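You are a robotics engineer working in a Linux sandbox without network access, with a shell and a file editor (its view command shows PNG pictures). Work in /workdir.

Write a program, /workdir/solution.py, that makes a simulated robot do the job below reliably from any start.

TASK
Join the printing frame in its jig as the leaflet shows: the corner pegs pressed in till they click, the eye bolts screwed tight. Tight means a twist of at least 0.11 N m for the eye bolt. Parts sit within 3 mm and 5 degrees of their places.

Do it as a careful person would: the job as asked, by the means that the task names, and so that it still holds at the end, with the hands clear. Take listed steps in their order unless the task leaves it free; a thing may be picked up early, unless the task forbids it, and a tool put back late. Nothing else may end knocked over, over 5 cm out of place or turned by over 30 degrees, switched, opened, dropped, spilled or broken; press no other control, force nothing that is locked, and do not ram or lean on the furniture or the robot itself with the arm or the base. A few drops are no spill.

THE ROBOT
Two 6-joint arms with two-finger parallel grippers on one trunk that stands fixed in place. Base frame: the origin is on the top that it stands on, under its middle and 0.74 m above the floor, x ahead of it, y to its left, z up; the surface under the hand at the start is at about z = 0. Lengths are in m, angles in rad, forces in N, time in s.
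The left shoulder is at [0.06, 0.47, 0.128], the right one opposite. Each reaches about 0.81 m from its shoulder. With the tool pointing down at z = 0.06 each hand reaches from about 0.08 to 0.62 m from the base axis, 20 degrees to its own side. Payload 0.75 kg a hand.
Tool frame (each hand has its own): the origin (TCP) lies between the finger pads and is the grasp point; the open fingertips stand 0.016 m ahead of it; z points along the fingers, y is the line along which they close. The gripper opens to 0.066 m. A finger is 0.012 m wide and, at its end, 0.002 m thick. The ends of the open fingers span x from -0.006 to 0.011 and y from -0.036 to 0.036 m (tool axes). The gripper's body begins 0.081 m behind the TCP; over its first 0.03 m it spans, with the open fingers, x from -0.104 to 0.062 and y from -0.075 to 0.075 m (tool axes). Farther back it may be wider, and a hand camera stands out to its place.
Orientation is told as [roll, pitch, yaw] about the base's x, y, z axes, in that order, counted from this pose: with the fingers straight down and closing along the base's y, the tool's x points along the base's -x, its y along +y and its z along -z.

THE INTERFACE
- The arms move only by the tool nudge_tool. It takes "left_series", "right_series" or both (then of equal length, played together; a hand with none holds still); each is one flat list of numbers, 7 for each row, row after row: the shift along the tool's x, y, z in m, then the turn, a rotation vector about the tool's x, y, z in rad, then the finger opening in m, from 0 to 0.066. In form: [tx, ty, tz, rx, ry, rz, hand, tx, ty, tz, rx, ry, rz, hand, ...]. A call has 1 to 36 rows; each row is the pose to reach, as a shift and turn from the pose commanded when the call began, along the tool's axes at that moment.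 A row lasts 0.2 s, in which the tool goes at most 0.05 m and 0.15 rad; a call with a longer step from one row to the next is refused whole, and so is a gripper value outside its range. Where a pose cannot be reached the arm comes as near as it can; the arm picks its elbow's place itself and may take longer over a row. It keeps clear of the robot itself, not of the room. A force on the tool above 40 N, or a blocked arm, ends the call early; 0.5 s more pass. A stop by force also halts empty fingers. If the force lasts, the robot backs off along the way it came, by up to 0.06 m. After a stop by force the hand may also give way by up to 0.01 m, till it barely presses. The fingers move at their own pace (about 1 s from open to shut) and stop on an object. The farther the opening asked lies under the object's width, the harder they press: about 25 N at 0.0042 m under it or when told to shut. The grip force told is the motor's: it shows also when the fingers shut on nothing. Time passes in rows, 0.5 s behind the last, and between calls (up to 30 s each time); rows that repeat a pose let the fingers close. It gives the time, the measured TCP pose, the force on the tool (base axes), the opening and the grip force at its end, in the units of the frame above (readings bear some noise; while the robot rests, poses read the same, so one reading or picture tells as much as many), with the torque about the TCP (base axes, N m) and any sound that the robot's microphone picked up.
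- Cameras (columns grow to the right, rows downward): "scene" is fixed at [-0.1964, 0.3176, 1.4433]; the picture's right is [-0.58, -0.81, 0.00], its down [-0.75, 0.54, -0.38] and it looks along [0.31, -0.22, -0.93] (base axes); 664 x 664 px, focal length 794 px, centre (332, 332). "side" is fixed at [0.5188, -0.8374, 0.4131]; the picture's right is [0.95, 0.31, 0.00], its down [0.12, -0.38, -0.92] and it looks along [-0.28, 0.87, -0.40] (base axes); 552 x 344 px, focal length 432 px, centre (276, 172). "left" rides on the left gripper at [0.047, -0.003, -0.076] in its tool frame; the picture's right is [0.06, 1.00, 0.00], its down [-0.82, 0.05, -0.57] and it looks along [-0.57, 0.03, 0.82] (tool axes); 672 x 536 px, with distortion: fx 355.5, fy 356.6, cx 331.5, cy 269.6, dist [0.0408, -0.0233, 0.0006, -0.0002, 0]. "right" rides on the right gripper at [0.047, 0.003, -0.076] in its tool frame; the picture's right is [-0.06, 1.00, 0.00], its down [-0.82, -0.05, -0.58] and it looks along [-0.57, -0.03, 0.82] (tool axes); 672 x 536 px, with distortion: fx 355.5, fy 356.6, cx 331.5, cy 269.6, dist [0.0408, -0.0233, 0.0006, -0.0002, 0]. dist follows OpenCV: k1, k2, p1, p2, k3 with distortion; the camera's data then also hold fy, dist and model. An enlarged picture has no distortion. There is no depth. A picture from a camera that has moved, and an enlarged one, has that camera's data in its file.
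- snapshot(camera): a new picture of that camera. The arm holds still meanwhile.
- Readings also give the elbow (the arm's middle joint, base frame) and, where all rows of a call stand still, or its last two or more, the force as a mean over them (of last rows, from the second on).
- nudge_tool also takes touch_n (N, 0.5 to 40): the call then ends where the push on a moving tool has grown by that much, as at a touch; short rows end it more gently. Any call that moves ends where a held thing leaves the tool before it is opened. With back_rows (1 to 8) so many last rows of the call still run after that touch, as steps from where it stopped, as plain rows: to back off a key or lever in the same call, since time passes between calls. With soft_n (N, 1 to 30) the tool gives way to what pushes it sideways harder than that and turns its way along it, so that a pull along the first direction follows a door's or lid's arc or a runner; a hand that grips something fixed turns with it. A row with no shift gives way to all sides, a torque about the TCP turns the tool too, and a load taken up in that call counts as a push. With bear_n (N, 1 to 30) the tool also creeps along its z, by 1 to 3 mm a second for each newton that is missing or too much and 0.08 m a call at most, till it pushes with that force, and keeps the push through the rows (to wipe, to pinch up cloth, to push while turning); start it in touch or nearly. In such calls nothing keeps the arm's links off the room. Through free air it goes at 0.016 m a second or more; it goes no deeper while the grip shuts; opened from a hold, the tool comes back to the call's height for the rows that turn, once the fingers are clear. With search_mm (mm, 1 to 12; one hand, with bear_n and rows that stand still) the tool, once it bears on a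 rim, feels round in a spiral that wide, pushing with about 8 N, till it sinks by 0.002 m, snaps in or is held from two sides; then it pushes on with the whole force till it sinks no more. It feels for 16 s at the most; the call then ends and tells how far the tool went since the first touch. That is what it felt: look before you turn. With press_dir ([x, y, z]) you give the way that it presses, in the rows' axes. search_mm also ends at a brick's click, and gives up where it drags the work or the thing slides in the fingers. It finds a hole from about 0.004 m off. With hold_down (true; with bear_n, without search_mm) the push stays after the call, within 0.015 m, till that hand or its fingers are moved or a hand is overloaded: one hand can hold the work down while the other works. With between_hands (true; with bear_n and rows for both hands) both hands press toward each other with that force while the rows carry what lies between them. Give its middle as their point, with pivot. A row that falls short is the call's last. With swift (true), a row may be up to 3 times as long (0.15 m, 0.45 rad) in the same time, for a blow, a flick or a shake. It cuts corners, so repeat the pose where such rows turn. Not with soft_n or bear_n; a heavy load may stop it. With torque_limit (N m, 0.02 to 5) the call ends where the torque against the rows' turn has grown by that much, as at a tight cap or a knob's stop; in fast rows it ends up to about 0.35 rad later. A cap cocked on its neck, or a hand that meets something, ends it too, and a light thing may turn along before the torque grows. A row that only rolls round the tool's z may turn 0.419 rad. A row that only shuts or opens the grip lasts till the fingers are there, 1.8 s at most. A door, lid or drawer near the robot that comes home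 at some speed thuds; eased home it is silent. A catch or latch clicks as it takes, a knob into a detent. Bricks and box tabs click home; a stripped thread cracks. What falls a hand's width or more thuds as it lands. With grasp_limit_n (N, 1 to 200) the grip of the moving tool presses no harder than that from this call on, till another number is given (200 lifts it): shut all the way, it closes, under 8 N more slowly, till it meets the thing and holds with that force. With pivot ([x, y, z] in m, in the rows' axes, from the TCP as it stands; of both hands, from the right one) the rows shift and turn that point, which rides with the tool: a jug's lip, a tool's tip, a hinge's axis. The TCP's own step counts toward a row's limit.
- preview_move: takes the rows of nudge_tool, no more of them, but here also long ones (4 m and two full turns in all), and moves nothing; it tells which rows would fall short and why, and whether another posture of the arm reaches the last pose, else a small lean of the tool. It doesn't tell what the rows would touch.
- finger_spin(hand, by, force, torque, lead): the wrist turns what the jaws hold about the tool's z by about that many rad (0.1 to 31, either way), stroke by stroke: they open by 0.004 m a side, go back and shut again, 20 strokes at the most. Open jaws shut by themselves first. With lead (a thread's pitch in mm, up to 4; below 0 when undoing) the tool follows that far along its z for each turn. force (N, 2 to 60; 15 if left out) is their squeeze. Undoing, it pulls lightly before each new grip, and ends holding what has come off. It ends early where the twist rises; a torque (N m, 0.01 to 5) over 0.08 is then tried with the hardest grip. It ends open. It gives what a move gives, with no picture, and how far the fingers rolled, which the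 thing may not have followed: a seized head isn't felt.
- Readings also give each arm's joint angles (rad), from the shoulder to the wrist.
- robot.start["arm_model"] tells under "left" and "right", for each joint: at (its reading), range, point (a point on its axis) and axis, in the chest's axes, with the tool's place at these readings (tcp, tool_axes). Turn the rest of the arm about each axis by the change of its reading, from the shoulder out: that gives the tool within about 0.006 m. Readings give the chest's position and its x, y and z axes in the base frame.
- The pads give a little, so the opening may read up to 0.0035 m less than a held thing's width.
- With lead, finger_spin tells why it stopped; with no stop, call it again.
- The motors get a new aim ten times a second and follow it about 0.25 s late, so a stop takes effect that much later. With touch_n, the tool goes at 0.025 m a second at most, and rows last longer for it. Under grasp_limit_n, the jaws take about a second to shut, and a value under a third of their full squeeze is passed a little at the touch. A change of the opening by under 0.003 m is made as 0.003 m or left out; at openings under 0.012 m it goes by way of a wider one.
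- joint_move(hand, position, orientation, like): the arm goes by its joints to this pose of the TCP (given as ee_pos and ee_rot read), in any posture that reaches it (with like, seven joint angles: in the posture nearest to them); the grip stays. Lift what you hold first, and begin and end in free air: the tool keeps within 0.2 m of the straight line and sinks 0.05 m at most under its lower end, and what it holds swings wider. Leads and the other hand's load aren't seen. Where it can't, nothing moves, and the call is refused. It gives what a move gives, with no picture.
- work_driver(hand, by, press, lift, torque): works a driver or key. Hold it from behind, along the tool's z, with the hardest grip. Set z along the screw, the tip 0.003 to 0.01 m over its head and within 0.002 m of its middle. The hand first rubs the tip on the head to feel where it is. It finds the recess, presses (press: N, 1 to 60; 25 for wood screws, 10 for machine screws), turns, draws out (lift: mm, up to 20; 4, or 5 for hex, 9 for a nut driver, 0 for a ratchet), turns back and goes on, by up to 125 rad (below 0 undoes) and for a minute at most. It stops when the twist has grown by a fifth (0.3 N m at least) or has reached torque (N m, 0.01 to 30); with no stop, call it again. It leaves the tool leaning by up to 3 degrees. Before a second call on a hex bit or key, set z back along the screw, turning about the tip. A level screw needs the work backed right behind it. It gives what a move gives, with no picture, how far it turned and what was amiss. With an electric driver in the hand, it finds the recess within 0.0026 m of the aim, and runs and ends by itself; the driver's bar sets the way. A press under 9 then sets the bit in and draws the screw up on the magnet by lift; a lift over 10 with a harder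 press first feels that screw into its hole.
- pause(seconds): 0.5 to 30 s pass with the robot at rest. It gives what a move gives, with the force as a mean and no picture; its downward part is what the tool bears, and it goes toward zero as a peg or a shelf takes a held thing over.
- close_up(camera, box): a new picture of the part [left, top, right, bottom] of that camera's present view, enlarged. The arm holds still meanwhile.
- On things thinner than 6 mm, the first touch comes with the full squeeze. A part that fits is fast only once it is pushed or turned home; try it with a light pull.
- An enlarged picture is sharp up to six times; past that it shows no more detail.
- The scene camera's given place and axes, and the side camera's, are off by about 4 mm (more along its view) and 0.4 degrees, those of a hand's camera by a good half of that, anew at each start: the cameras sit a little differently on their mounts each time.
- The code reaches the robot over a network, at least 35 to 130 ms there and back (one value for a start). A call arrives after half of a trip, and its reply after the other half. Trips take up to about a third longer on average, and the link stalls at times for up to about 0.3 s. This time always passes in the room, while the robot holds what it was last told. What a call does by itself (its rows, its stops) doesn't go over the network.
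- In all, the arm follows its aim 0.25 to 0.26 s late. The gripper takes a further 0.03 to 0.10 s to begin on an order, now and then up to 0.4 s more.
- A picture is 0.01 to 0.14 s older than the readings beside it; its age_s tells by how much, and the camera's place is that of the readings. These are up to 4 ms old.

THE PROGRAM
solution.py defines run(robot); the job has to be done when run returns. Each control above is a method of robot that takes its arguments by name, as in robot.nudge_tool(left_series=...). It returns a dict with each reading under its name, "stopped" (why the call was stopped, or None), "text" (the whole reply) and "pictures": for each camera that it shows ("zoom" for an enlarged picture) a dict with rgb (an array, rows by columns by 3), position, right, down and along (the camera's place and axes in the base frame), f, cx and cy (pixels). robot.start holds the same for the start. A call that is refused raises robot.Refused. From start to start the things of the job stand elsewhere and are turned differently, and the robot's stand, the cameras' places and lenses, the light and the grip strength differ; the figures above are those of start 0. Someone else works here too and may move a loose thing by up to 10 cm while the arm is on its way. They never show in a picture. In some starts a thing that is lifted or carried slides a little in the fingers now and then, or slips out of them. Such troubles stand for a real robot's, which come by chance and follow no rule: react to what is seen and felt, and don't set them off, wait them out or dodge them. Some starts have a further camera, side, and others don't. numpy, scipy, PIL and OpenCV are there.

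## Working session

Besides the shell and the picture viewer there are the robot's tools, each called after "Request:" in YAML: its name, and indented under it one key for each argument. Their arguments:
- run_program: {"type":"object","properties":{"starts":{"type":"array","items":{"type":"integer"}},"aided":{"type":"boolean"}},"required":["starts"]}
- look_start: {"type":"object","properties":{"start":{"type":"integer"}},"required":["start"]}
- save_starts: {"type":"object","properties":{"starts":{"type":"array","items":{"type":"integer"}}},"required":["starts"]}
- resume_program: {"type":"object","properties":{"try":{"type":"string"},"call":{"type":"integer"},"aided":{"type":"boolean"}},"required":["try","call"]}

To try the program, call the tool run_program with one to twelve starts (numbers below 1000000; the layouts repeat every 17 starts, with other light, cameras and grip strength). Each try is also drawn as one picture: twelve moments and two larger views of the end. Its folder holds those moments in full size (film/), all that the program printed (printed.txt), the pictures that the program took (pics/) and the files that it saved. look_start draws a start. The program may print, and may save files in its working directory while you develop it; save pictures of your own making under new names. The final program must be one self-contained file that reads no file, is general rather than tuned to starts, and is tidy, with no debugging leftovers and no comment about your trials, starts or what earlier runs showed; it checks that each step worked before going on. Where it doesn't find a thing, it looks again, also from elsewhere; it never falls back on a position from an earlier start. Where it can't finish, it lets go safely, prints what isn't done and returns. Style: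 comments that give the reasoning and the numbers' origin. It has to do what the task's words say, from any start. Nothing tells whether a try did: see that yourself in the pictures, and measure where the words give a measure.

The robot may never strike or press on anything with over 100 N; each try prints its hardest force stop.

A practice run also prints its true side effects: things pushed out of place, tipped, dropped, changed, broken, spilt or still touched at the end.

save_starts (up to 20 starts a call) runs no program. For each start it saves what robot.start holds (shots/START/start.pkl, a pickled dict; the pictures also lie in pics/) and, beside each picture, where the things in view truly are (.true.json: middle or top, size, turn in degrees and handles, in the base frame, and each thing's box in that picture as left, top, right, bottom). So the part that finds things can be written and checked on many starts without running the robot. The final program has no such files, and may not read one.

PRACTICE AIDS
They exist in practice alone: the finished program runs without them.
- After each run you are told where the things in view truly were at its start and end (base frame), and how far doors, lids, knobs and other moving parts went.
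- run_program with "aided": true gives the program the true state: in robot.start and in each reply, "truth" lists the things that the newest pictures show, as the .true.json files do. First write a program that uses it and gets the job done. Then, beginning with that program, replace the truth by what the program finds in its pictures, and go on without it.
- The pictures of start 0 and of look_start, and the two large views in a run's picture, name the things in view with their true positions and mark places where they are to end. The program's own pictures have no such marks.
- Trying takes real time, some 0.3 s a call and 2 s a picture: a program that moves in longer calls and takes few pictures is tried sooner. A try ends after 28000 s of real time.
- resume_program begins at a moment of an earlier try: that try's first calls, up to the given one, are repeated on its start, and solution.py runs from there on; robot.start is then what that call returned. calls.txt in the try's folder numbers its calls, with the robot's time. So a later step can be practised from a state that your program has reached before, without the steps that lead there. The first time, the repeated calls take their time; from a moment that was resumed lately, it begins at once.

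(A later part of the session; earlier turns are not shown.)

```bash
cd /workdir/dev; cat parts/d_shapes.py
```

```text
# ---------------------------------------------------------------- shapes, and fitting them
# Each solid gives its distance field and the edges that an eye may see, as rows of
# [point, direction of the edge, direction out of the solid], all in the thing's own axes.

LEVEL = np.array([0.003, 0.003, 1e-5, 1e-5, 1e-5, 0.03])  # the slack of a thing that lies flat


def best_of(fits):
    return max(fits, key=lambda fit: fit[1])


def circle(count):
    angle = (np.arange(count) + 0.5) * 2 * np.pi / count
    return np.stack([np.cos(angle), np.sin(angle), 0 * angle], 1)


def line_edge(a, b, outward, spacing):
    count = max(2, int(norm(np.subtract(b, a)) / spacing))
    points = a + np.outer((np.arange(count) + 0.5) / count, np.subtract(b, a))
    return np.c_[points, np.tile(np.r_[unit(np.subtract(b, a)), outward], (count, 1))]


def box_corners(low, high):
    return np.array([[x, y, z] for x in (low[0], high[0]) for y in (low[1], high[1])
                     for z in (low[2], high[2])], float)


class Block:
    """Only the edges of its top are used: those at its foot drown in contact shadow."""

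    def __init__(self, a, b, sides=(X, -X, Y, -Y)):
        self.middle, self.half = np.add(a, b) / 2, np.abs(np.subtract(b, a)) / 2
        self.corners = box_corners(a, b)
        rows = []
        for side in sides:
            centre, along = self.middle + (side + Z) * self.half, np.cross(Z, side) * self.half
            rows.append(line_edge(centre - along, centre + along, side, 0.004))
        self.rows = np.vstack(rows)

    def distance(self, points):
        d = np.abs(points - self.middle) - self.half
        return norm(np.maximum(d, 0), axis=-1) + np.minimum(d.max(-1), 0)

    def edges(self, eye):
        return self.rows


class Rod:
    """A convex body of revolution about z, given by its profile as (z, radius) pairs."""

    def __init__(self, *profile):
        self.z, self.r = np.array(profile).T
        self.corners = np.vstack([circle(12) * r + Z * z for z, r in profile])
        # The faces from bottom to top: their normals as (outward, upward), and their offsets.
        self.faces = np.vstack([(0, -1), unit(np.c_[np.diff(self.z), -np.diff(self.r)]), (0, 1)])
        self.offsets = (self.faces * np.c_[self.r, self.z][np.r_[0, :len(self.z)]]).sum(1)

    def distance(self, points):
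        section = np.stack([np.hypot(points[..., 0], points[..., 1]), points[..., 2]], -1)
        return (section @ self.faces.T - self.offsets).max(-1)

    def skin(self, spacing):
        return revolved([(self.z[0], 0), *zip(self.z, self.r), (self.z[-1], 0)], spacing)

    def edges(self, eye):
        rows, aside = [], np.hypot(*eye[:2])
        for k, (z, r) in enumerate(zip(self.z, self.r)):
            # A rim is outline where just one of its two faces is turned to the eye.
            n, faces = circle(int(r / 0.00022)), self.faces[k:k + 2]
            facing = np.outer(n @ eye, faces[:, 0]) + eye[2] * faces[:, 1] > self.offsets[k:k + 2]
            n = n[facing[:, 0] != facing[:, 1]]
            rows.append(np.c_[n * r + Z * z, np.cross(Z, n), n * faces[:, 0].sum() + Z * faces[:, 1].sum()])
            grazing = self.offsets[k] - eye[2] * faces[0, 1]
            if k and z - self.z[k - 1] > 0.002 and abs(grazing) < aside * faces[0, 0]:
                for way in (-1, 1):
                    n = turn(Z * (heading(eye) + way * np.arccos(grazing / aside / faces[0, 0])))[:, 0]
                    rows.append(line_edge(n * self.r[k - 1] + Z * self.z[k - 1], n * r + Z * z,
                                          n * faces[0, 0] + Z * faces[0, 1], 0.0013))
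        return np.vstack(rows)


class Ring:
    """A torus in the x-z plane."""

    def __init__(self, height, radius, wire):
        self.middle, self.radius, self.wire = Z * height, radius, wire
        rim = self.middle + circle(12)[:, [0, 2, 1]] * (radius + wire)
        self.corners = np.vstack([rim + Y * wire, rim - Y * wire])

    def distance(self, points):
        p = points - self.middle
        return np.hypot(np.hypot(p[..., 0], p[..., 2]) - self.radius, p[..., 1]) - self.wire

    def skin(self, spacing):
        section = circle(20)[np.r_[:20, 0], 1::-1] * self.wire + (0, self.radius)
        return revolved(section, spacing)[:, [0, 2, 1, 3, 5, 4]] + np.r_[self.middle, 0, 0, 0]

    def edges(self, eye):
        out = circle(36)[:, [0, 2, 1]]
        core, along = self.middle + out * self.radius, np.cross(out, Y)
        n = unit(np.cross(along, eye - core))
        return np.vstack([np.c_[core + way * n * self.wire, along, way * n] for way in (1, -1)])


class Shape:
    """Solids, round holes in their tops as (x, y, z, radius), and whether it is all black."""
    # How far it may have slid along, and turned about, the axes of a hand that holds it.
    GRIPPED = (0.003, 0.0007, 0.003, 0.02, 0.1, 0.02)

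    def __init__(self, solids, holes=(), black=False):
        self.solids, self.black = solids, black
        self.holes = np.array(holes, float).reshape(-1, 4)
        self.corners = np.vstack([solid.corners for solid in solids])
        self.middle = (self.corners.min(0) + self.corners.max(0)) / 2
        self.radius = norm(self.corners - self.middle, axis=1).max()
        spread = np.vstack([self.corners * (share, 1, 1) for share in (1, 0.8, 0.5, 0.2)])
        self.balls = np.c_[spread, np.zeros(len(spread))]  # points all over it, for collisions

    def distance(self, points):
        return np.min([solid.distance(points) for solid in self.solids], 0)

    def edges(self, eye):
        """Visible edges; a last column is 1 where the inner side is known to be the darker."""
        rows = np.vstack([solid.edges(eye) for solid in self.solids])
        rows = np.c_[rows, np.full(len(rows), float(self.black))]
        n = circle(20)
        rows = np.vstack([rows] + [np.c_[hole[:3] + n * hole[3], np.cross(Z, n), n, np.ones(20)]
                                   for hole in self.holes])
        steps = np.r_[0, np.geomspace(0.001, 0.04, 14)]
        if self.black:  # black on black doesn't show either
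            steps = np.r_[steps, -steps]
        sight = rows[:, :3] + steps[:, None, None] * unit(eye - rows[:, :3])
        return rows[self.distance(sight).min(0) > -0.0002]

    def in_sight(self, T, view):
        return view.look_at(carry(T, self.balls[None, :, :3]))[1].mean()

    def at_rest(self):
        return np.eye(4)

    def grounded(self, R):
        """Its pose when turned by R, with its middle over the origin and its lowest point at 0."""
        T = pose(R) @ shift(-self.middle)
        return shift(-Z * carry(T, self.corners)[:, 2].min()) @ T

    def likenesses(self, T):
        """Poses that a fit may have mistaken for one another."""
        return [T]

    def leans(self, T):
        """Whether it lies otherwise than on level ground."""
        return False

    def slack(self, askew):
        return LEVEL + askew * np.array([0, 0, 0.004, 0.15, 0.15, 0])

    def refit(self, start, views):
        """Like fit; but where it leans or suits poorly, it is sought in all attitudes."""
        askew = self.leans(start)
        fit = self.fit(self.fit(start, views, self.slack(askew))[0], views, self.slack(askew))
        if askew or fit[1] < 1:
            other = self.find(views, start, True)
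            return other if other[1] > fit[1] + 0.1 * (not askew) else fit
        return fit

    def fit_held(self, start, views, slack):
        return self.fit(start, views, slack)

    def fit(self, start, views, slack):
        """Its pose near start, a merit (1 leaves no doubt: for wood, 60 % of the edges met), and
        the share of it that is in sight."""
        T, met, sighted = fit_edges(self, start, views, slack)
        return T, met / 0.6, sighted


class Bar(Shape):
    """A bar that is dropped may land on any of its four long faces."""

    def __init__(self, blocks, holes):
        super().__init__(blocks, holes)
        # For each quarter turn: the axes in which it then stands level, and its shape in them.
        self.faces = [(np.eye(4), Shape(blocks, holes))]
        for quarter in (1, 2, 3):
            T = self.grounded(turn(X * quarter * np.pi / 2))
            rolled = [Block(*carry(T, block.corners[[0, -1]])) for block in blocks]
            through = [(x, 0, BAR + LAP - z, r) for x, _, z, r in holes[:2] if quarter == 2]
            self.faces.append((inv(T), Shape(rolled, through)))

    def quarter(self, T):
        return int(round(np.arctan2(T[2, 1], T[2, 2]) / (np.pi / 2)))

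    def leans(self, T):
        return between(T[2, :3] @ self.faces[self.quarter(T)][0][:3, :3], Z) > 0.02

    def find(self, views, near, askew):
        """The best fit from poses round near, which differ in ways that one view can hardly tell."""
        turns = [near[:3, 0] * roll + np.cross(Z, near[:3, 0]) * pitch
                 for roll in (0, 0.3, -0.3) for pitch in (0, 0.06, -0.06)]
        return best_of(self.fit(nudged(near @ shift(self.middle), np.r_[Z * up, step]) @ shift(-self.middle),
                                views, self.slack(askew)) for up in (0, 0.006, -0.006) for step in turns)

    def fit(self, start, views, slack):
        axes, shape = self.faces[self.quarter(start)]
        T, merit, sighted = shape.fit(start @ axes, views, slack)
        return T @ inv(axes), merit, sighted


class Mouth:
    """The rim of a dark hole."""
    middle = np.zeros(3)

    def __init__(self, radius):
        n = circle(40)
        self.rows = np.c_[n * radius, np.cross(Z, n), n, np.ones(len(n))]

    def edges(self, eye):
        return self.rows


ROUGH, FINE = 0.001, 0.0005  # pixel sizes for seeking and for fitting small parts


class Cutout(View):
    """The part of a view round a point, resampled to cell metres a pixel."""

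    def __init__(self, view, middle, radius, cell):
        self.cell, zoom, half = cell, view.scale(middle) * cell, int(radius / cell)
        pixels = view.project(middle) + ground_grid((-half, -half), (half, half), 1)[..., :2] * zoom
        self.seen = view.sample(pixels)[1]
        colours = np.mean([view.sample(pixels + 0.4 * zoom * way[:2])[0] for way in circle(4)], 0)
        super().__init__(colours, view.focal / zoom, (view.centre - pixels[0, 0]) / zoom, view.T)

    def best_shift(self, pattern, template, reach):
        """The shift in pixels at which the template explains most of the pattern, and how much."""
        template = np.float32(template[reach:-reach, reach:-reach])
        gain = (2 * cv2.matchTemplate(np.float32(pattern), template, cv2.TM_CCORR)
                - cv2.matchTemplate(np.float32(self.seen), template ** 2, cv2.TM_CCORR))
        _, best, _, at = cv2.minMaxLoc(gain)
        return np.subtract(at, reach), best


def revolved(profile, spacing):
    """Rows of [point, normal times area] all over a body of revolution about z."""
    rows = []
    for a, b in zip(np.array(profile), np.array(profile)[1:]):
        steps = int(np.ceil(norm(b - a) / spacing))
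        for z, r in a + np.outer(np.arange(steps) + 0.5, b - a) / steps:
            n = circle(int(np.ceil(2 * np.pi * r / spacing)))
            dz, dr = (b - a) / steps * 2 * np.pi * r / len(n)
            rows.append(np.c_[n * r + Z * z, n * dz - Z * dr])
    return np.vstack(rows)


class SmallPart(Shape):
    """A peg or a bolt. It may lie any way, so it is sought by drawing it whole, in a few kinds
    of shading, and comparing their best blend with the picture."""

    def __init__(self, solids, black):
        super().__init__(solids, black=black)
        self.skins = {}
        for cell in (ROUGH, FINE):
            skin = np.vstack([solid.skin(0.8 * cell) for solid in solids])
            self.skins[cell] = skin[self.distance(skin[:, :3]) > -0.0002]

    def lying(self, head, yaw, rise=0.0, roll=0.0):
        """Its pose on its side, with its head toward yaw and raised by rise more than usual."""
        R = turn(Z * yaw) @ turn(-Y * (self.RISE + rise)) @ np.array([Y, Z, X]).T @ turn(Z * roll)
        return pose(R, head) @ shift(-Z * self.HEAD)

    def at_rest(self):
        return self.lying(Z * self.HEAD_HEIGHT, 0)

    def shadings(self, T, cutout, soft):
        """Pictures of it: plain, the shank alone, the x, y and z of the direction that it mirrors,
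        the ceiling lamp's glint, and the shadow round it."""
        skin, size = self.skins[cutout.cell], len(cutout.seen)
        sight = unit(cutout.eye - carry(T, self.middle))
        skin = skin[skin[:, 3:] @ (sight @ T[:3, :3]) > 0]
        points, area, shank = carry(T, skin[:, :3]), skin[:, 3:] @ T[:3, :3].T, skin[:, 2] < self.SHANK
        u, v = np.clip(cutout.project(points).round(), 0, size - 1).astype(int).T
        at, near = v * size + u, points @ sight
        nearest = np.full(size * size, -np.inf)
        np.maximum.at(nearest, at, near)
        cover = area @ sight / cutout.cell ** 2 * (near > nearest[at] - 0.003)
        normal = unit(area)
        mirrored = 2 * (normal @ sight)[:, None] * normal - sight
        glint = (1 - 0.5 * shank) / (1 + np.exp((0.8 - mirrored[:, 2]) / 0.06))
        kinds = [1, shank, *mirrored.T, glint]
        layers = np.stack([np.bincount(at, cover * kind, size * size) for kind in kinds], -1)
        layers = blur(layers.reshape(size, size, -1).astype(np.float32), soft)
        shadow = blur(layers[..., 0], 0.002 / cutout.cell) * (1 - layers[..., 0])
        return np.dstack([layers, shadow])

    def search(self, views, poses, reach, count):
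        """Slide each of the poses across each view by up to reach; gives those that suit best."""
        head, n, ranked = carry(poses[0], Z * self.HEAD), int(reach / ROUGH), []
        cutouts = [Cutout(view, head, self.HEAD + 0.004 + reach, ROUGH) for view in views]
        patterns = [self.pattern(cutout)[..., 0] for cutout in cutouts]
        # Pixels for each metre of a shift. The last row keeps the height where one view leaves it open.
        J = np.vstack([(c.project(head + ROUGH * np.eye(3)) - c.project(head)).T for c in cutouts]
                      + [0.05 * Z]) / ROUGH
        solve = np.linalg.pinv(J)
        for T in poses:
            peaks = [cutout.best_shift(pattern, self.shadings(T, cutout, 1) @ self.BLEND * 0.8, n)
                     for cutout, pattern in zip(cutouts, patterns)]
            offsets = np.append([offset for offset, _ in peaks], 0)
            discord = norm(offsets - J @ solve @ offsets)
            ranked.append((sum(score for _, score in peaks) / (1 + (discord / 5) ** 2), shift(solve @ offsets) @ T))
        return [T for _, T in sorted(ranked, key=lambda entry: -entry[0])[:count]]

    def find(self, views, near, askew):
        """The best fit with its head within a centimetre of where it is in the pose near."""
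        poses = [self.lying(carry(near, Z * self.HEAD), yaw, *lean) for yaw in rad(range(0, 360, 15))
                 for lean in (self.LEANS if askew else [(0, 0)])]
        return best_of(self.fit(T, views, self.slack(askew)) for T in self.search(views, poses, 0.011, 3 + 2 * askew))

    def leans(self, T):
        return np.hypot(T[2, 2] - np.sin(self.RISE), 0 if self.black else T[2, 0]) > 0.22

    def slack(self, askew):
        return np.array([0.003, 0.003, 0.001, 0.07, 0.07, 0.15]) * (3 if askew else 1)


class Peg(SmallPart):
    SHANK, HEAD, LENGTH = 0.022, 0.028, 0.034  # from its tip
    ENTRY = 0.015  # it slides 16 mm into its hole, through both bars, before it has to be pressed
    HOLE = 0.0055  # its hole's radius
    RISE, HEAD_HEIGHT = rad(11), 0.010  # as it lies on its tip and its head's rim
    BLEND = np.eye(7)[0]
    LEANS = [(rise, 0) for rise in rad((-101, -60, -40, -20, 0, 22, 48, 79))]
    # How a hand may take it: its tilts, and (where on the axis, turned by, width, cost). Beside a
    # wall, only the shank or the two ends can be got at.
    TILTS = (0, 0.3, -0.3, 0.55, -0.45, -0.55, -0.65)
    SITES = [(HEAD, 0, 0.018, 0), (0.012, 0, 0.01, 1), (0.017, np.pi / 2, 0.035, 1.5)]

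    def __init__(self):
        super().__init__([Rod((0, 0.004), (0.001, 0.0049), (0.024, 0.0049)),
                          Rod((0.022, 0.0089), (0.033, 0.0089), (0.034, 0.008))], black=True)

    def pattern(self, cutout):
        """How like each pixel is to the blackest spot near the middle. Shadows differ in hue."""
        colours, half = blur(cutout.rgb, 0.002 / cutout.cell), len(cutout.seen) // 2
        near = cutout.seen & (np.hypot(*(np.indices(cutout.seen.shape) - half)) < 0.012 / cutout.cell)
        black = colours.reshape(-1, 3)[(colours.max(-1) + np.ptp(colours, axis=-1) + 999 * ~near).argmin()]
        unlike = (opponents(cutout.rgb) - opponents(black)) / (0.8, 0.13, 0.2)
        return np.exp(-(unlike ** 2).sum(-1, keepdims=True) ** 2) * cutout.seen[..., None]

    def fit(self, start, views, slack):
        """Black plastic has a crisp outline. A merit of 1 (80 % of it met) leaves no doubt.

        The fit may settle on the shadow's edge instead, so a poor one is begun again near by.
        """
        fits = []
        for step in (np.zeros(3), *circle(6) @ views[0].T[:3, :3].T * 0.0025):
            T, met, sighted = fit_edges(self, start, views, slack, first=step)
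            fits.append((T, met / 0.8 * min(1, sighted / 0.5), sighted))
            if fits[-1][1] > 1.1:
                break
        return best_of(fits)


class EyeBolt(SmallPart):
    SHANK, HEAD, LENGTH = 0.0135, 0.0317, 0.046  # from its tip
    ENTRY = 0.008  # its thread takes hold some 7 mm down the insert
    HOLE, EYE = 0.0033, 0.028  # the insert's radius, and the width of its eye
    RISE, HEAD_HEIGHT = rad(-10), 0.0066  # as it lies on its collar and its eye
    BLEND = np.array([0.22, -0.2, -0.23, -0.15, 0.8, -0.1, -1.4])  # its usual shading
    GRIPPED = (0.002, 0.0007, 0.0015, 0.06, 0.1, 0.06)
    LEANS = [(rise, roll) for rise in (-1.1, -0.7, -0.3, 0.1, 0.5) for roll in (-1, -0.5, 0, 0.5, 1, 1.6)]
    TILTS = (0, 0.3, -0.3, 0.55, -0.55, -0.7, -0.75)
    SITES = [(HEAD, 0, EYE, 0), (HEAD, 0.6, EYE, 0.8), (HEAD, -0.6, EYE, 0.8), (0.006, 0, 0.005, 1)]

    def __init__(self):
        super().__init__([Rod((0, 0.0018), (0.0013, 0.0029), (0.015, 0.0029)),
                          Rod((self.SHANK, 0.0078), (0.0153, 0.0076), (0.0195, 0.0042)),
                          Ring(self.HEAD, 0.0112, 0.0031)], black=False)

    def likenesses(self, T):
        """The eye is round, so a fit may get it right and yet lay the shank on its shadow."""
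        return [T @ pose(turn(Y * angle), Z * self.HEAD) @ shift(-Z * self.HEAD)
                for angle in (0, 0.1, -0.1, 0.2, -0.2, 0.32, -0.32)]

    fit_held = Shape.fit  # between the black fingers it mirrors them, and has an outline

    def pattern(self, cutout):
        """What stands out from a median twice as wide as its wire: that takes away the ground and
        the straight edges of bigger things. Contrasts over 30 % count for little more."""
        ground = median(cutout.rgb, cutout.seen, 0.016 / cutout.cell)
        return np.tanh((opponents(cutout.rgb) - opponents(ground)) / 0.3) * cutout.seen[..., None]

    def fit(self, start, views, slack):
        """Polished steel mirrors the bench, so its outline fades and its glints pose as edges:
        it is fitted by drawing, in the blend of shadings that suits best. A merit of 1 (the usual
        blend explains 42 % of the light and dark) leaves no doubt."""
        if start[2, 2] > 0.9:
            return super().fit(start, views, slack)
        basis = np.diag(slack) if np.ndim(slack) == 1 else np.asarray(slack)
        centred, back = start @ shift(self.middle), shift(-self.middle)
        cutouts = [Cutout(view, centred[:3, 3], 0.03, FINE) for view in views]
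        patterns, x = [self.pattern(cutout) for cutout in cutouts], np.zeros(basis.shape[1])
        probes = np.diag(0.0004 / norm(basis.T * (1, 1, 1, 0.015, 0.015, 0.015), axis=1))
        for soft in (3, 3, 2, 2, 1.5, 1.2):
            information, pull, merits = np.eye(len(x)), -x, []
            for cutout, pattern in zip(cutouts, patterns):
                drawn = [self.shadings(nudged(centred, basis @ (x + step)) @ back, cutout, soft)
                         for step in (0 * x, *probes, *-probes)]
                near = grow(drawn[0][..., 0] > 0.2, 6) & cutout.seen
                layers, pattern = drawn[0][near], blur(pattern, soft - 0.5)[near]
                solve = np.linalg.solve(layers.T @ layers + 40 * np.eye(layers.shape[1]), layers.T)
                usual, light = layers @ self.BLEND, pattern[:, 0]
                blend = np.outer(self.BLEND, X) + solve @ (pattern - np.outer(usual, X))
                miss = pattern - layers @ blend
                J = np.stack([(a[near] - b[near]) @ blend / (2 * size) for a, b, size
                              in zip(drawn[1:], drawn[1 + len(x):], probes.diagonal())])
                J = (J - 0.7 * layers @ (solve @ J)).reshape(len(x), -1)
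                # The pattern is good to 0.2, and some 25 neighbouring pixels share their errors.
                w = 1 / (1 + (miss.ravel() / 0.3) ** 2) / (25 * 0.2 ** 2)
                information, pull = information + J * w @ J.T, pull + J * w @ miss.ravel()
                merits.append((usual @ light, usual @ usual, light @ light + 0.02 * len(light)))
            x += np.linalg.solve(information, pull)
        T, (shared, expected, present) = nudged(centred, basis @ x) @ back, np.sum(merits, 0)
        sighted = max(self.in_sight(T, view) for view in views)
        return T, shared * abs(shared) / (expected * present + 1) / 0.42 * min(1, sighted / 0.75), sighted


def edge_field(rgb, hidden):
    """Edge directions as complex numbers of the doubled angle, faint and strong ones alike."""
    logs = np.log(blur(rgb.astype(np.float32), 0.9) + 15)
    slope = cv2.Sobel(logs, -1, 1, 0) + 1j * cv2.Sobel(logs, -1, 0, 1)
    field = (slope ** 2).sum(-1) * ~grow(hidden, 2)
    return field / (np.abs(field) + 0.15)


def seek_edges(view, points, along, outward, polar, reach):
    """Look for the best colour step across each edge, up to reach pixels to either side.

    Gives the pixel found, the edge's normal in the picture, the step's strength (0 where
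    there is none) and whether the edge is in sight at all.
    """
    pixels = view.project(points)
    normal = unit(view.project(points + along * 1e-4) - pixels)[:, ::-1] * (1, -1)
    facing = ((view.project(points + outward * 1e-4) - pixels) * normal).sum(1)
    normal *= np.where(facing < 0, -1, 1)[:, None]
    offsets = np.arange(-np.ceil(reach) - 2, np.ceil(reach) + 2.1, 0.5)
    across = pixels[:, None] + offsets[:, None] * normal[:, None]
    colours, seen = view.sample(across)
    for way in (-1.2, 1.2):  # three scan lines side by side tame the sensor's grain
        colours += view.sample(across + way * (normal[:, ::-1] * (1, -1))[:, None])[0]
    slope = ndimage.gaussian_filter1d(np.log(colours + 60), 1.6, axis=1, order=1)
    strength = np.where(polar[:, None] > 0, slope.sum(-1) / np.sqrt(3), norm(slope, axis=-1))
    peak = (strength >= np.roll(strength, 1, 1)) & (strength > np.roll(strength, -1, 1))
    peak &= ndimage.minimum_filter1d(seen, 7, axis=1) & (np.abs(offsets) <= reach)
    merit = np.where(peak, strength, 0)
    k = np.clip((np.minimum(merit, 0.2) * np.exp(-(offsets / reach) ** 2)).argmax(1), 1,
                len(offsets) - 2)
    i = np.arange(len(k))
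    a, b, c = strength[i, k - 1], strength[i, k], strength[i, k + 1]
    offset = offsets[k] + 0.25 * np.clip((c - a) / np.maximum(2 * b - a - c, 1e-6), -1, 1)
    middle = len(offsets) // 2
    return pixels + offset[:, None] * normal, normal, merit[i, k], seen[:, middle - 3:middle + 4].all(1)


def fit_edges(shape, start, views, slack, reaches=(0.003, 0.002, 0.0012, 0.0008, 0.0008), first=(0, 0, 0)):
    """Pull a shape's edges onto the pictures' edges, looking less far (reaches, m) each round.

    slack is how far the pose may be from start (one sigma): a 6 x n matrix whose columns are
    steps of the shape's middle as for nudged(), or just its diagonal. Gives the pose, the share
    of the edges in sight that were met, and the share that is in sight in the best view.
    """
    basis = np.diag(slack) if np.ndim(slack) == 1 else np.asarray(slack)
    centred, back = start @ shift(shape.middle), shift(-shape.middle)
    x = np.linalg.solve(basis[:3].T @ basis[:3] + 1e-6 * np.eye(basis.shape[1]), basis[:3].T @ first)
    for reach in reaches:
        T = nudged(centred, basis @ x) @ back
        middle, rows, sighted, share = carry(T, shape.middle), [], 0, 0
        for view in views:
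            edges = shape.edges(carry(inv(T), view.eye))
            points, scale = carry(T, edges[:, :3]), view.scale(middle)
            found, normal, strength, seen = seek_edges(
                view, points, edges[:, 3:6] @ T[:3, :3].T, edges[:, 6:9] @ T[:3, :3].T,
                edges[:, 9], max(reach * scale, 2.0))
            pixels = view.project(points)
            pull = np.stack([((view.project(points + 1e-5 * axis) - pixels) * normal).sum(1)
                             for axis in np.eye(3)], 1) / 1e-5
            miss = ((found - pixels) * normal).sum(1)
            # An edge is good to half a pixel, and the model to a quarter of a millimetre.
            noise = np.hypot(0.5, 0.00025 * scale)
            block = np.c_[np.c_[pull, np.cross(points - middle, pull)] @ basis, miss] / noise
            weight = np.clip((strength - 0.008) / 0.02, 0, 1) * seen
            rows.append(np.c_[block, weight])
            sighted, share = sighted + seen.sum(), max(share, seen.mean())
        rows = np.vstack(rows)
        J, miss, weight = rows[:, :-2], rows[:, -2], rows[:, -1]
        step = np.zeros_like(x)
        for width in (max(1.5, reach / 0.0005), max(1.5, reach / 0.001), max(1.2, reach / 0.0015)):
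            # Neighbouring edge points share their errors, so four count as one.
            w = 0.25 * weight / (1 + ((miss - J @ step) / width) ** 2) ** 2
            step = np.linalg.solve(J.T @ (J * w[:, None]) + np.eye(len(x)), J.T @ (w * miss) - x)
        x += step
    met = (weight * (np.abs(miss - J @ step) < 1.5)).sum()
    return nudged(centred, basis @ x) @ back, met / max(sighted, 1), share


# The parts, measured in enlarged pictures. Bars, holders and the jig have their origin under
# their middle and their length along x; pegs and bolts have it at their tip and z to their head.
BOARD, STOP, BAR, LAP, WIDTH = 0.012, 0.028, 0.024, 0.012, 0.030
TOP = BOARD + BAR  # of the joined frame


def long_bar(inserts):
    ends = [Block((way * 0.09, -0.015, 0), (way * 0.12, 0.015, LAP), (way * X, Y, -Y))
            for way in (1, -1)]
    return Bar([Block((-0.09, -0.015, 0), (0.09, 0.015, BAR))] + ends,
               [(x, 0, LAP, Peg.HOLE) for x in (0.105, -0.105)] + [(x, 0, BAR, EyeBolt.HOLE) for x in inserts])


def jig_shape():
    solids = [Block((-0.145, -0.115, 0), (0.145, 0.115, BOARD))]
    for corner in box_corners((-1, -1, 1), (1, 1, 1))[::2]:
        x, y = corner[0] * X, corner[1] * Y
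        solids += [Block(corner * (0.121, 0.045, BOARD), corner * (0.133, 0.103, STOP), (x, y, -y)),
                   Block(corner * (0.075, 0.091, BOARD), corner * (0.121, 0.103, STOP), (-x, y))]
    return Shape(solids)


SHAPES = {
    "pale bar": long_bar(()),
    "dark bar": long_bar((0.05, -0.05)),
    "short bar": Bar([Block((-0.09, -0.015, LAP), (0.09, 0.015, BAR)),
                      Block((-0.06, -0.015, 0), (0.06, 0.015, BAR), (Y,))],
                     [(x, 0, BAR, Peg.HOLE) for x in (0.075, -0.075)]),
    "peg holder": Bar([Block((-0.1, -0.02, 0), (0.1, 0.02, 0.03))],
                        [(x, 0, 0.03, 0.0058) for x in (0.075, -0.075, 0.025, -0.025)]),
    "bolt holder": Bar([Block((-0.06, -0.02, 0), (0.06, 0.02, 0.024))],
                         [(x, 0, 0.024, 0.0038) for x in (0.0325, -0.0325)]),
    "peg": Peg(),
    "bolt": EyeBolt(),
    "jig": jig_shape(),
    # Obstacles, drawn generously. The leaflet's y runs up its face; the mast leans back.
    "leaflet": Shape([Block((-0.225, 0, -0.012), (0.225, 0.345, 0.006))]),
    "mast": Shape([Rod((0, 0.065), (0.1, 0.065), (0.6, 0.05))]),
    "stand": Shape([Rod((0, 0.12), (0.02, 0.12)), Rod((0, 0.085), (0.16, 0.085))]),
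    "clutter": Shape([Rod((0, 0.075), (0.1, 0.075))]),
}
```

```bash
cd /workdir/dev; cat parts/e_find.py parts/f_locate.py parts/g_room.py
```

```text
# ---------------------------------------------------------------- finding things in a plan view

SMALL = ("peg", "bolt")
STOCK = {"peg holder": 1, "dark bar": 1, "pale bar": 1, "short bar": 2, "bolt holder": 1,
         "peg": 4, "bolt": 2}


class Thing:
    def __init__(self, kind, T, merit=1.0):
        self.kind, self.T, self.shape = kind, T, SHAPES[kind]
        self.merit = merit  # how well its shape suited the pictures
        self.views = []  # pictures of it since it last moved
        self.mounted = False  # whether it is in its place in the frame

    @property
    def middle(self):
        return carry(self.T, self.shape.middle)

    @property
    def askew(self):
        return self.shape.leans(self.T)

    @property
    def points(self):
        return carry(self.T, self.shape.balls[:, :3])

    def distance(self, points):
        return self.shape.distance(carry(inv(self.T), points))

    def overlaps(self, other):
        return (norm(self.middle - other.middle) < 0.012
                or (other.distance(self.points) < 0.002).mean() > 0.3)

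    def bodies(self):
        return [carry(self.T, solid.corners) for solid in self.shape.solids]


class Tones:
    """A plan view's pixels sorted by colour against the green bench, which takes out the cast.

    In natural logarithms, wood is 0.5 to 0.8 warmer (red over blue) and 0.3 to 0.55 redder (red
    over green) than the bench; grey things are 0.1 to 0.2 redder; shadows keep the bench's hue.
    """

    def __init__(self, plan):
        self.plan, self.cell = plan, plan.eye[2] / plan.focal
        seen = plan.hidden == 0
        r, g, b = np.moveaxis(np.log(blur(plan.rgb.astype(np.float32), 1.2) + 6), -1, 0)
        light, red, warm = (r + g + b) / 3, r - g, r - b
        sparse = [a[::5, ::5][seen[::5, ::5]] for a in (light, red, warm)]
        bench = sparse[1] < np.percentile(sparse[1], 8) + 0.12
        self.light, self.red, self.warm = (a - np.median(s[bench])
                                           for a, s in zip((light, red, warm), sparse))
        self.wood = seen & (self.warm > 0.33) & (self.red > 0.17)
        self.green = seen & (np.abs(self.red) < 0.08) & (np.abs(self.warm) < 0.2)
        self.white = seen & (self.light > 0.1) & (self.red > 0.1) & (self.warm < 0.33)

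    def pixels(self, length):
        return max(1, int(round(length / self.cell)))

    def blobs(self, mask, least, most):
        """Middles and masks' labels of the blobs whose area (m^2) is in that range."""
        _, labels, stats, middles = cv2.connectedComponentsWithStats(mask.astype(np.uint8))
        area = stats[:, cv2.CC_STAT_AREA] * self.cell ** 2
        keep = [i for i in np.argsort(-area) if i and least < area[i] < most]
        return middles[keep], keep, labels

    def rings(self, field, inner, outer, order):
        """How well a field of directions (times order) points outward in a ring round each pixel."""
        n = self.pixels(outer) + 1
        spot = ground_grid((-n, -n), (n + 1, n + 1), 1) @ (1, 1j, 0) * self.cell
        band = (abs(spot) > inner) & (abs(spot) < outer)
        ring = band * np.exp(1j * order * np.angle(spot)) / band.sum()
        return sum(cv2.filter2D(part(field), -1, part(ring)) for part in (np.real, np.imag))

    def peaks(self, score, least, apart):
        highest = cv2.dilate(score, np.ones((self.pixels(apart),) * 2, np.uint8))
        rows, columns = np.nonzero((score > least) & (score >= highest))
        return np.c_[columns, rows][np.argsort(-score[rows, columns])]


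def match_stencil(plan, field, z, stencil):
    """The level pose at which stencil(points), at height z, best covers a field over the plan's
    pixels, and the share of it that is then met."""
    cell, best = 0.003, (None, -np.inf)
    grid, spots = ground_grid((-0.2, -0.9), (0.9, 0.9), cell, z), ground_grid((-0.2, -0.2), (0.2, 0.2), cell, z)
    field = cv2.remap(blur(field.astype(np.float32), 2), plan.project(grid).astype(np.float32), None, cv2.INTER_LINEAR)
    for yaw in rad(np.arange(-180, 0, 2)):  # this half turn keeps a thing's y away from the robot
        weights = stencil(spots @ turn(Z * yaw)).astype(np.float32)
        _, value, _, (u, v) = cv2.minMaxLoc(cv2.matchTemplate(field, weights, cv2.TM_CCORR))
        best = best_of([best, (flat(*(grid[v, u] - spots[0, 0]), yaw), value / (weights > 0).sum())])
    return best


def find_jig(tones):
    """Match a stencil of the board, with its green stops and a bare rim, to the wood."""
    shape = SHAPES["jig"]

    def stencil(points):
        board = shape.solids[0].distance(points - 0.001 * Z)
        return np.where((board < 0) & (shape.distance(points + 0.008 * Z) > 0), 1, -2 * (board < 0.009))

    T, share = match_stencil(tones.plan, tones.wood, BOARD, stencil)
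    T, met, _ = fit_edges(shape, T, [tones.plan], LEVEL * 2, (0.006, 0.004, 0.002, 0.0012, 0.001))
    if share > 0.5 and met > 0.35:
        return Thing("jig", T)


def find_leaflet(tones):
    """The big white card, by its lower edge, which stands on the bench. It slopes at 54 degrees."""
    _, keep, labels = tones.blobs(grow(tones.white, tones.pixels(0.003)), 0.02, 0.4)
    for label in keep:
        hull = cv2.convexHull(cv2.findNonZero((labels == label).astype(np.uint8)))
        corners = tones.plan.on_plane(cv2.approxPolyDP(hull, tones.pixels(0.008), True)[:, 0], 0)
        sides = [(a, b) for a, b in zip(corners, np.roll(corners, 1, 0))
                 if 0.2 < norm(a - b) < 0.5 and abs(unit(a - b)[1]) > 0.9]
        if sides and corners[:, 0].min() > 0.3:  # the pale floor lies nearer than that
            a, b = sorted(min(sides, key=lambda side: side[0][0] + side[1][0]), key=lambda p: p[1])
            return Thing("leaflet", flat(*(a + b) / 2, heading(a - b)) @ pose(turn(X * rad(54))))


def find_holes(tones):
    """Pixels where the picture gets lighter outward all round a hole's rim, with wood beyond."""
    slope = cv2.Sobel(tones.light, -1, 1, 0) + 1j * cv2.Sobel(tones.light, -1, 0, 1)
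    score = tones.rings(slope / (np.abs(slope) + 0.3), 0.003, 0.006, 1)
    score *= tones.rings(tones.wood.astype(np.complex64), 0.008, 0.011, 0) > 0.6
    return tones.peaks(score, 0.3, 0.016)


def find_wood(tones, floor, kinds):
    """Bars and holders: two holes at the right distance suggest one, its edges must confirm it."""
    plan, holes, found = tones.plan, find_holes(tones), []
    for kind in kinds:
        shape = SHAPES[kind]
        half, height = shape.holes[0, [0, 2]]
        top = np.outer(np.linspace(-0.8, 0.8, 30), X * half) + Z * shape.corners[:, 2].max()
        top = np.vstack([top + 0.01 * Y, top - 0.01 * Y])
        for pair in ((a, b) for i, a in enumerate(holes) for b in holes[:i]):
            a, b = plan.on_plane(pair, height)
            z = floor((a + b) / 2)
            a, b = plan.on_plane(pair, height + z)
            if abs(norm(a - b) - 2 * half) > 0.005:
                continue
            T = flat(*((a + b) / 2)[:2], z, heading(a - b))
            at = plan.project(carry(T, top)).T[::-1]
            if (ndimage.map_coordinates(tones.wood, at, order=0).mean() < 0.85
                    or any(t.distance(carry(T, top)).min() < 0.002 for t in found)):
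                continue
            # The further holes tell the dark bar from the pale one, the holder from a short bar.
            inside, beside = (ndimage.map_coordinates(
                tones.light, plan.project(carry(T, shape.holes[:, :3] + step)).T[::-1], order=0)
                for step in (0, 0.01 * X))
            if (beside - inside)[2:].min(initial=1) < 0.25:
                continue
            T, met, _ = fit_edges(shape, T, [plan], LEVEL)
            if met > 0.63:
                found.append(Thing(kind, T, met / 0.6))
    return found


def small_spots(tones, seen):
    """Pixels where a bolt may be (narrow white glints) and where a peg may be (a dark grey spot),
    the likeliest first. Bolts score 0.1 and more, pegs 0.65; few spots of paint come near that."""
    light = 128 + 60 * tones.light
    narrow, broad = ((light - median(light, seen, tones.pixels(width))) / 18 for width in (0.012, 0.05))
    grey = seen & (tones.red > 0.03) & (np.abs(tones.warm - 0.08) < 0.22)
    glints = blur(np.clip(np.minimum(narrow, broad + 0.3) - 0.3, 0, 1) * grey, tones.pixels(0.008))
    dark = blur(np.clip(-broad, 0, 1) * grey, tones.pixels(0.006))
    # A bolt's eye, a ring of edges, tells better where its head is.
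    eyes = tones.rings(edge_field(tones.plan.rgb, ~seen), 0.0075, 0.015, 2) * (glints > 0.04)
    return {"bolt": tones.peaks(glints + np.maximum(eyes - 0.23, 0), 0.07, 0.03),
            "peg": tones.peaks(dark - glints, 0.42, 0.03)}



# ---------------------------------------------------------------- where a hand really is
# From here on a hand's pose has its origin midway between the fingers' ends, and the room's
# frame is that of the plan view, which lies a centimetre or so off the robot's own.

TIP = shift((0.0025, 0, 0.0167))  # the fingers' ends in the tool frame, from their outline
OFF_AXIS = shift(X * TIP[0, 3])  # from the wrist's roll axis to the middle of the fingers' ends


class Fingers:
    """The two wedge-shaped fingers, as measured from their outline at several openings."""
    middle = np.array([0.0445, 0, -0.0927])  # fits turn about the camera's seat

    def __init__(self, opening):
        self.sides = [(way, Y * way * (opening / 2 - 0.0002)) for way in (1, -1)]

    def edges(self, eye):
        lines = np.array([[(3.5, 0, 0), (-3.5, 0, 0), Z],
                          [(-7.5, 0.7, -7), (-19.3, 4, -39.7), -X],
                          [(6.5, 5.3, -7.8), (13.8, 21.5, -44.3), Y + Z]]) / 1000
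        rows = np.vstack([line_edge(a + side, b + side, unit(outward), norm(a - b) / 16)
                          for way, side in self.sides for a, b, outward in lines * (1, way, 1)])
        return np.c_[rows, np.ones(len(rows))]

    def bodies(self):
        corners = np.array([(5, 0, 0), (-5, 0, 0), (5, 2, 0), (-36, 8.5, -86), (21, 4.5, -45),
                            (16, 27, -55), (24, 40, -75), (0, 40, -90)]) / 1000
        return [corners * (1, way, 1) + side for way, side in self.sides]


class Ground:
    """The bench and the jig's board as the scene camera saw them: a map to find a camera by."""

    def __init__(self, plan, jig):
        self.plan, self.jig = plan, jig

    def board_distance(self, points):
        local = carry(inv(self.jig.T), points)[..., :2]
        return (np.abs(local) - self.jig.shape.solids[0].half[:2]).max(-1)

    def height(self, points):
        return BOARD * (self.board_distance(points) < 0)

    def matches(self, view, cell, reach):
        """Rows of [a point of the ground, its pixel in the view, a 2 x 2 weight]."""
        height = view.eye[2]
        middle, half = (view.eye + view.T[:3, 2] * height)[:2], 0.08 + height
        grid = ground_grid(middle - half, middle + half, cell)
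        outside = self.board_distance(grid)
        grid[outside < 0, 2] = BOARD
        usable = (np.abs(outside - 0.006) > 0.008) & (norm(grid - view.eye, axis=-1) < 4 * height)
        patterns = []
        for source in (self.plan, view):
            colours, seen = source.softened(0.4 * cell * source.focal / source.eye[2]).look_at(grid)
            patterns.append(colours)
            usable &= seen
        rows = []
        for i, j, offset, weight in match_patches(*(grain(p, usable) for p in patterns), usable, reach):
            seen_at = grid[i, j] + np.r_[offset * cell, 0]
            rows.append(np.r_[grid[i, j], view.project(seen_at), weight.ravel() / cell])
        return np.reshape(rows, (-1, 9))

    def locate(self, view, slack):
        """Correct view.T, which may be off by slack (m at the ground). Gives the pose's
        information matrix, or None if too little of the ground was recognised."""
        start, fine = view.T, max(0.0007, view.eye[2] / 230)
        prior = np.r_[[slack] * 3, [slack / 0.2] * 3]
        passes = [(0.0016, int(slack / 0.0016) + 2)] * int(slack > 0.006) + [(fine, 8), (fine, 3)]
        for cell, reach in passes:
            rows = self.matches(view, cell, reach)
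            if len(rows) < 10:
                break
            points, weight = rows[:, :3], rows[:, 5:].reshape(-1, 2, 2) / 0.12
            for width in np.geomspace(3 * reach, 1.5, 9):
                seen = view.on_plane(rows[:, 3:5], points[:, 2:])
                ray = seen - view.eye
                slide = np.eye(3)[:2] - ray[:, :2, None] / ray[:, 2:, None] * Z
                J = weight @ np.concatenate([slide, np.cross(ray[:, None], slide)], 2)
                miss = (weight @ (points - seen)[:, :2, None])[..., 0]
                w = 0.25 / (1 + (miss ** 2).sum(1) / width ** 2) ** 2  # patches overlap fourfold
                information = np.einsum("n,nki,nkj", w, J, J)
                pull = np.einsum("n,nki,nk", w, J, miss) + gap(view.T, start) / prior ** 2
                view.T = nudged(view.T, np.linalg.solve(information + np.diag(prior ** -2), pull))
            if (norm(miss, axis=1) < 2.5).sum() < 8:
                break
        else:
            return information
        view.T = start


# ---------------------------------------------------------------- what is known of the room

class Setback(Exception):
    """A step didn't work; it may be tried again."""


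class Room:
    def __init__(self, shoulders):
        self.jig = self.ground = None
        self.things, self.refuted = [], []
        self.tried = []  # poses at which a hand has gripped or looked; a new try takes another
        self.fixed = [Thing("mast", pose(turn(-Y * rad(14))))]
        self.fixed += [Thing("stand", shift(shoulder * (1, 1, 0))) for shoulder in shoulders]
        self.low, self.high = np.full(2, -np.inf), np.full(2, np.inf)

    def of_kind(self, *kinds):
        return [thing for thing in self.things if thing.kind in kinds]

    def lacking(self):
        return collections.Counter(STOCK) - collections.Counter(thing.kind for thing in self.things)

    def tries(self, H):
        """How often a hand has been at that pose before."""
        return sum(norm(gap(H, T) / np.repeat([0.008, 0.25], 3)) < 1 for T in self.tried
                   if abs(H[0, 3] - T[0, 3]) < 0.008)

    def bodies(self, above=0.0, things=None):
        """Convex parts of everything, or of these things, as far as they rise above that height.
        The jig's board counts as ground."""
        bodies = [body for t in ([self.jig] + self.fixed + self.things if things is None else things)
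                  for body in t.bodies()[t is self.jig:]]
        return [np.maximum(body, (-9, -9, above)) for body in bodies if body[:, 2].max() > above]

    def sight(self, view, thing):
        """The view with what may stand in front of the thing blanked out."""
        points = thing.points[::3]
        steps = np.geomspace(0.004, norm(view.eye - thing.middle), 30)[:, None]
        rays = points + steps[..., None] * unit(view.eye - points)
        others = [t for t in [self.jig] + self.fixed + self.things
                  if t is not thing and (t.distance(rays) < 0.004 + 0.1 * steps).any()]
        return view.without(self.bodies(thing.middle[2] + 0.002, others), 1)

    def chart(self, plan):
        """Learn the fixed things from a plan of the whole bench."""
        tones = Tones(plan)
        self.jig, leaflet = find_jig(tones), find_leaflet(tones)
        if self.jig is None or leaflet is None:
            raise Setback("the jig or the leaflet isn't to be seen")
        # The camera's told height may be 1 % off; the jig's size shows by how much. Its eased
        # edges make it look 2 mm farther away than it is.
        depth = np.r_[unit(plan.eye - self.jig.middle) * 0.03, 0, 0, 0]
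        T = self.jig.shape.fit(self.jig.T, [plan], np.c_[np.diag(LEVEL), depth])[0]
        plan.T = shift(-Z * (T[2, 3] + 0.002)) @ plan.T
        self.jig.T = self.jig.shape.fit(shift(-Z * T[2, 3]) @ T, [plan], LEVEL)[0]
        self.fixed.append(leaflet)
        self.ground = Ground(plan, self.jig)

    def finish_chart(self):
        """Whatever else is big is clutter, such as the ink tub."""
        plan = self.ground.plan
        tones, self.ground.plan = Tones(plan), plan.without(self.bodies(), 4)
        # The walls aren't mapped, so the arms stay over the ground that the job's things cover.
        corners = np.vstack(self.bodies(things=self.things + [self.jig]))[:, :2]
        fixed = np.vstack(self.bodies())[:, :2]
        self.low = np.minimum(corners.min(0) - 0.12, fixed.min(0))
        self.high = np.maximum(corners.max(0) + (0.03, 0.12), fixed.max(0) - 0.01)
        for pixel in tones.blobs(self.foreign(tones) & (tones.wood | tones.white), 0.0005, 0.03)[0]:
            spot = plan.on_plane(pixel, 0.07) * (1, 1, 0)
            if spot[0] > 0.3:
                self.fixed.append(Thing("clutter", shift(spot)))

    def foreign(self, tones):
        """Pixels on and near what is neither bench nor known, and is wider than any part (4 cm)."""
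        known = tones.plan.covered(self.bodies() + self.jig.bodies(), 8)
        core = ndimage.distance_transform_edt(~tones.green & ~known) > tones.pixels(0.023)
        return ndimage.distance_transform_edt(~core) < tones.pixels(0.028)

    def relief(self, points, also=()):
        """The height of what lies under or over each of the points, small parts aside."""
        levels = np.arange(0.001, 0.062, 0.002)
        columns = np.multiply(points, (1, 1, 0))[..., None, :] + np.outer(levels, Z)
        inside = np.any([t.distance(columns) < 0 for t in [self.jig, *self.things, *also] if t.kind not in SMALL], 0)
        return (inside * (levels + 0.001)).max(-1)

    def settled(self, shape, T):
        """The level pose T of a bar, let down and tipped till its middle is as low as it can get."""
        grid = ground_grid((-1, -1), (1.01, 1.01), 0.1, -1).reshape(-1, 3) * (0.95, 0.85, 1)
        points = carry(T, np.vstack([block.middle + grid * block.half for block in shape.solids]))
        levers = np.c_[np.ones(len(points)), (points - T[:3, 3])[:, :2]]
        up, a, b = linprog(X, -levers, points[:, 2] - self.relief(points), bounds=(-0.7, 0.7)).x
        return pose(swing(Z, (-a, -b, 1)) @ T[:3, :3], T[:3, 3] + Z * up)

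    def find_fallen(self, tones, kind):
        """A bar that lies askew or on its side: a strip of wood that nothing known accounts for."""
        plan, shape = tones.plan, SHAPES[kind]
        board = plan.covered(self.jig.bodies()[:1], 3) & (plan.hidden == 0)
        # On the jig's board, which is wood as well, it shows as a change since the first plan.
        pixels = ground_grid((0, 0), plan.hidden.shape[::-1], 1)[..., :2]
        before, mapped = self.ground.plan.look_at(plan.on_plane(pixels, BOARD))
        change = blur(np.log((plan.rgb + 8.0) / (before + 8)), 2)
        change = norm(change - np.median(change[mapped & (plan.hidden == 0)], 0), axis=-1)
        field = np.where(tones.wood & ~(board & mapped & (change < 0.25)), 1, -1)
        field *= plan.without(self.bodies(), 2).hidden == 0
        T, share = match_stencil(plan, field, 0.02, lambda p: (np.abs(p) < shape.corners.max(0) + (0, -0.001, 1)).all(-1))
        fits = []
        for (axes, face), odds in zip(shape.faces, (1, 0.9, 0.8, 0.9) if share > 0.25 else ()):
            for along, aside in itertools.product(np.arange(-3, 4) * 0.005, np.arange(-2, 3) * 0.004):
                start = T @ shift((along, aside, 0))
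                pixel = plan.project(start[:3, 3] + 0.02 * Z)
                for _ in range(2):  # it has to stay where it is seen, however high it lies
                    middle = carry(self.settled(face, start), face.middle)
                    start = shift(plan.on_plane(pixel, middle[2]) - middle) @ start
                found, merit, _ = face.fit(self.settled(face, start), [plan], shape.slack(True))
                fits.append((found @ inv(axes), merit * odds))
        return [Thing(kind, *fit) for fit in fits if fit[1] > 0.85]

    def find_small(self, tones):
        """The pegs and bolts that are lacking, with doubtful ones."""
        plan, wanted, found = tones.plan, self.lacking(), []
        taken = plan.covered(self.bodies(things=self.of_kind(*SMALL)), 2) | self.foreign(tones)
        spots = small_spots(tones, (plan.hidden == 0) & ~taken)
        for askew, kind in itertools.product((False, True), SMALL):
            shape = SHAPES[kind]
            height = shape.HEAD_HEIGHT + 0.005 * askew
            for pixel in spots[kind][:wanted[kind] + 3]:
                # Going down the line of sight, its head lies where it first comes near a top.
                ray = plan.on_plane(pixel, np.array([[TOP], [0.03], [BAR], [BOARD], [0]]) + height)
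                head = ray[(self.relief(ray) > ray[:, 2] - height - 0.001).argmax()]
                sure = [t for t in found if t.merit > 1]
                if sum(t.kind == kind for t in sure) < wanted[kind] and all(t.distance(head) > 0.008 for t in sure):
                    near = Thing(kind, shape.lying(head, 0))
                    T, merit, _ = shape.find([self.sight(plan, near)], near.T, askew)
                    found.append(Thing(kind, T, merit - 0.08 * askew))
        return found

    def spot(self, plan):
        """Look in a plan for the things that are lacking."""
        tones, known = Tones(plan.without(self.bodies(things=self.fixed), 1)), list(self.things)
        self.adopt(find_wood(tones, self.ground.height, [kind for kind in self.lacking() if kind not in SMALL]))
        for kind in self.lacking().elements():
            if kind not in SMALL:
                self.adopt(self.find_fallen(tones, kind))
        if any(kind in SMALL for kind in self.lacking()):
            self.adopt(self.find_small(tones))
        for thing in self.things[len(known):]:
            thing.views = [self.sight(plan, thing)]

    def adopt(self, finds):
        """Take the best finds for the lacking things. One counts for less where a closer look
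        has shown nothing before."""
        def worth(thing):
            return thing.merit - 0.2 * sum(t.kind == thing.kind and t.overlaps(thing) for t in self.refuted)

        for thing in sorted(finds, key=worth, reverse=True):
            if self.lacking()[thing.kind] and worth(thing) > 0.5 and not any(map(thing.overlaps, self.things)):
                self.things.append(thing)

    def clearance(self, balls, but=(), floor=0.0):
        """The least gap between balls (rows of x, y, z, radius) and anything in the room."""
        points, radii = balls[:, :3], balls[:, 3]
        gaps = [points[:, 2] - floor, (self.high - points[:, :2]).min(1) + 0.02,
                (points[:, :2] - self.low).min(1) + 0.02]
        least = min((g - radii).min() for g in gaps)
        for thing in self.fixed + self.things + [self.jig]:
            near = norm(points - thing.middle, axis=1) - radii < thing.shape.radius + least
            if near.any() and thing not in but:
                least = min(least, (thing.distance(points[near]) - radii[near]).min())
        return least
```

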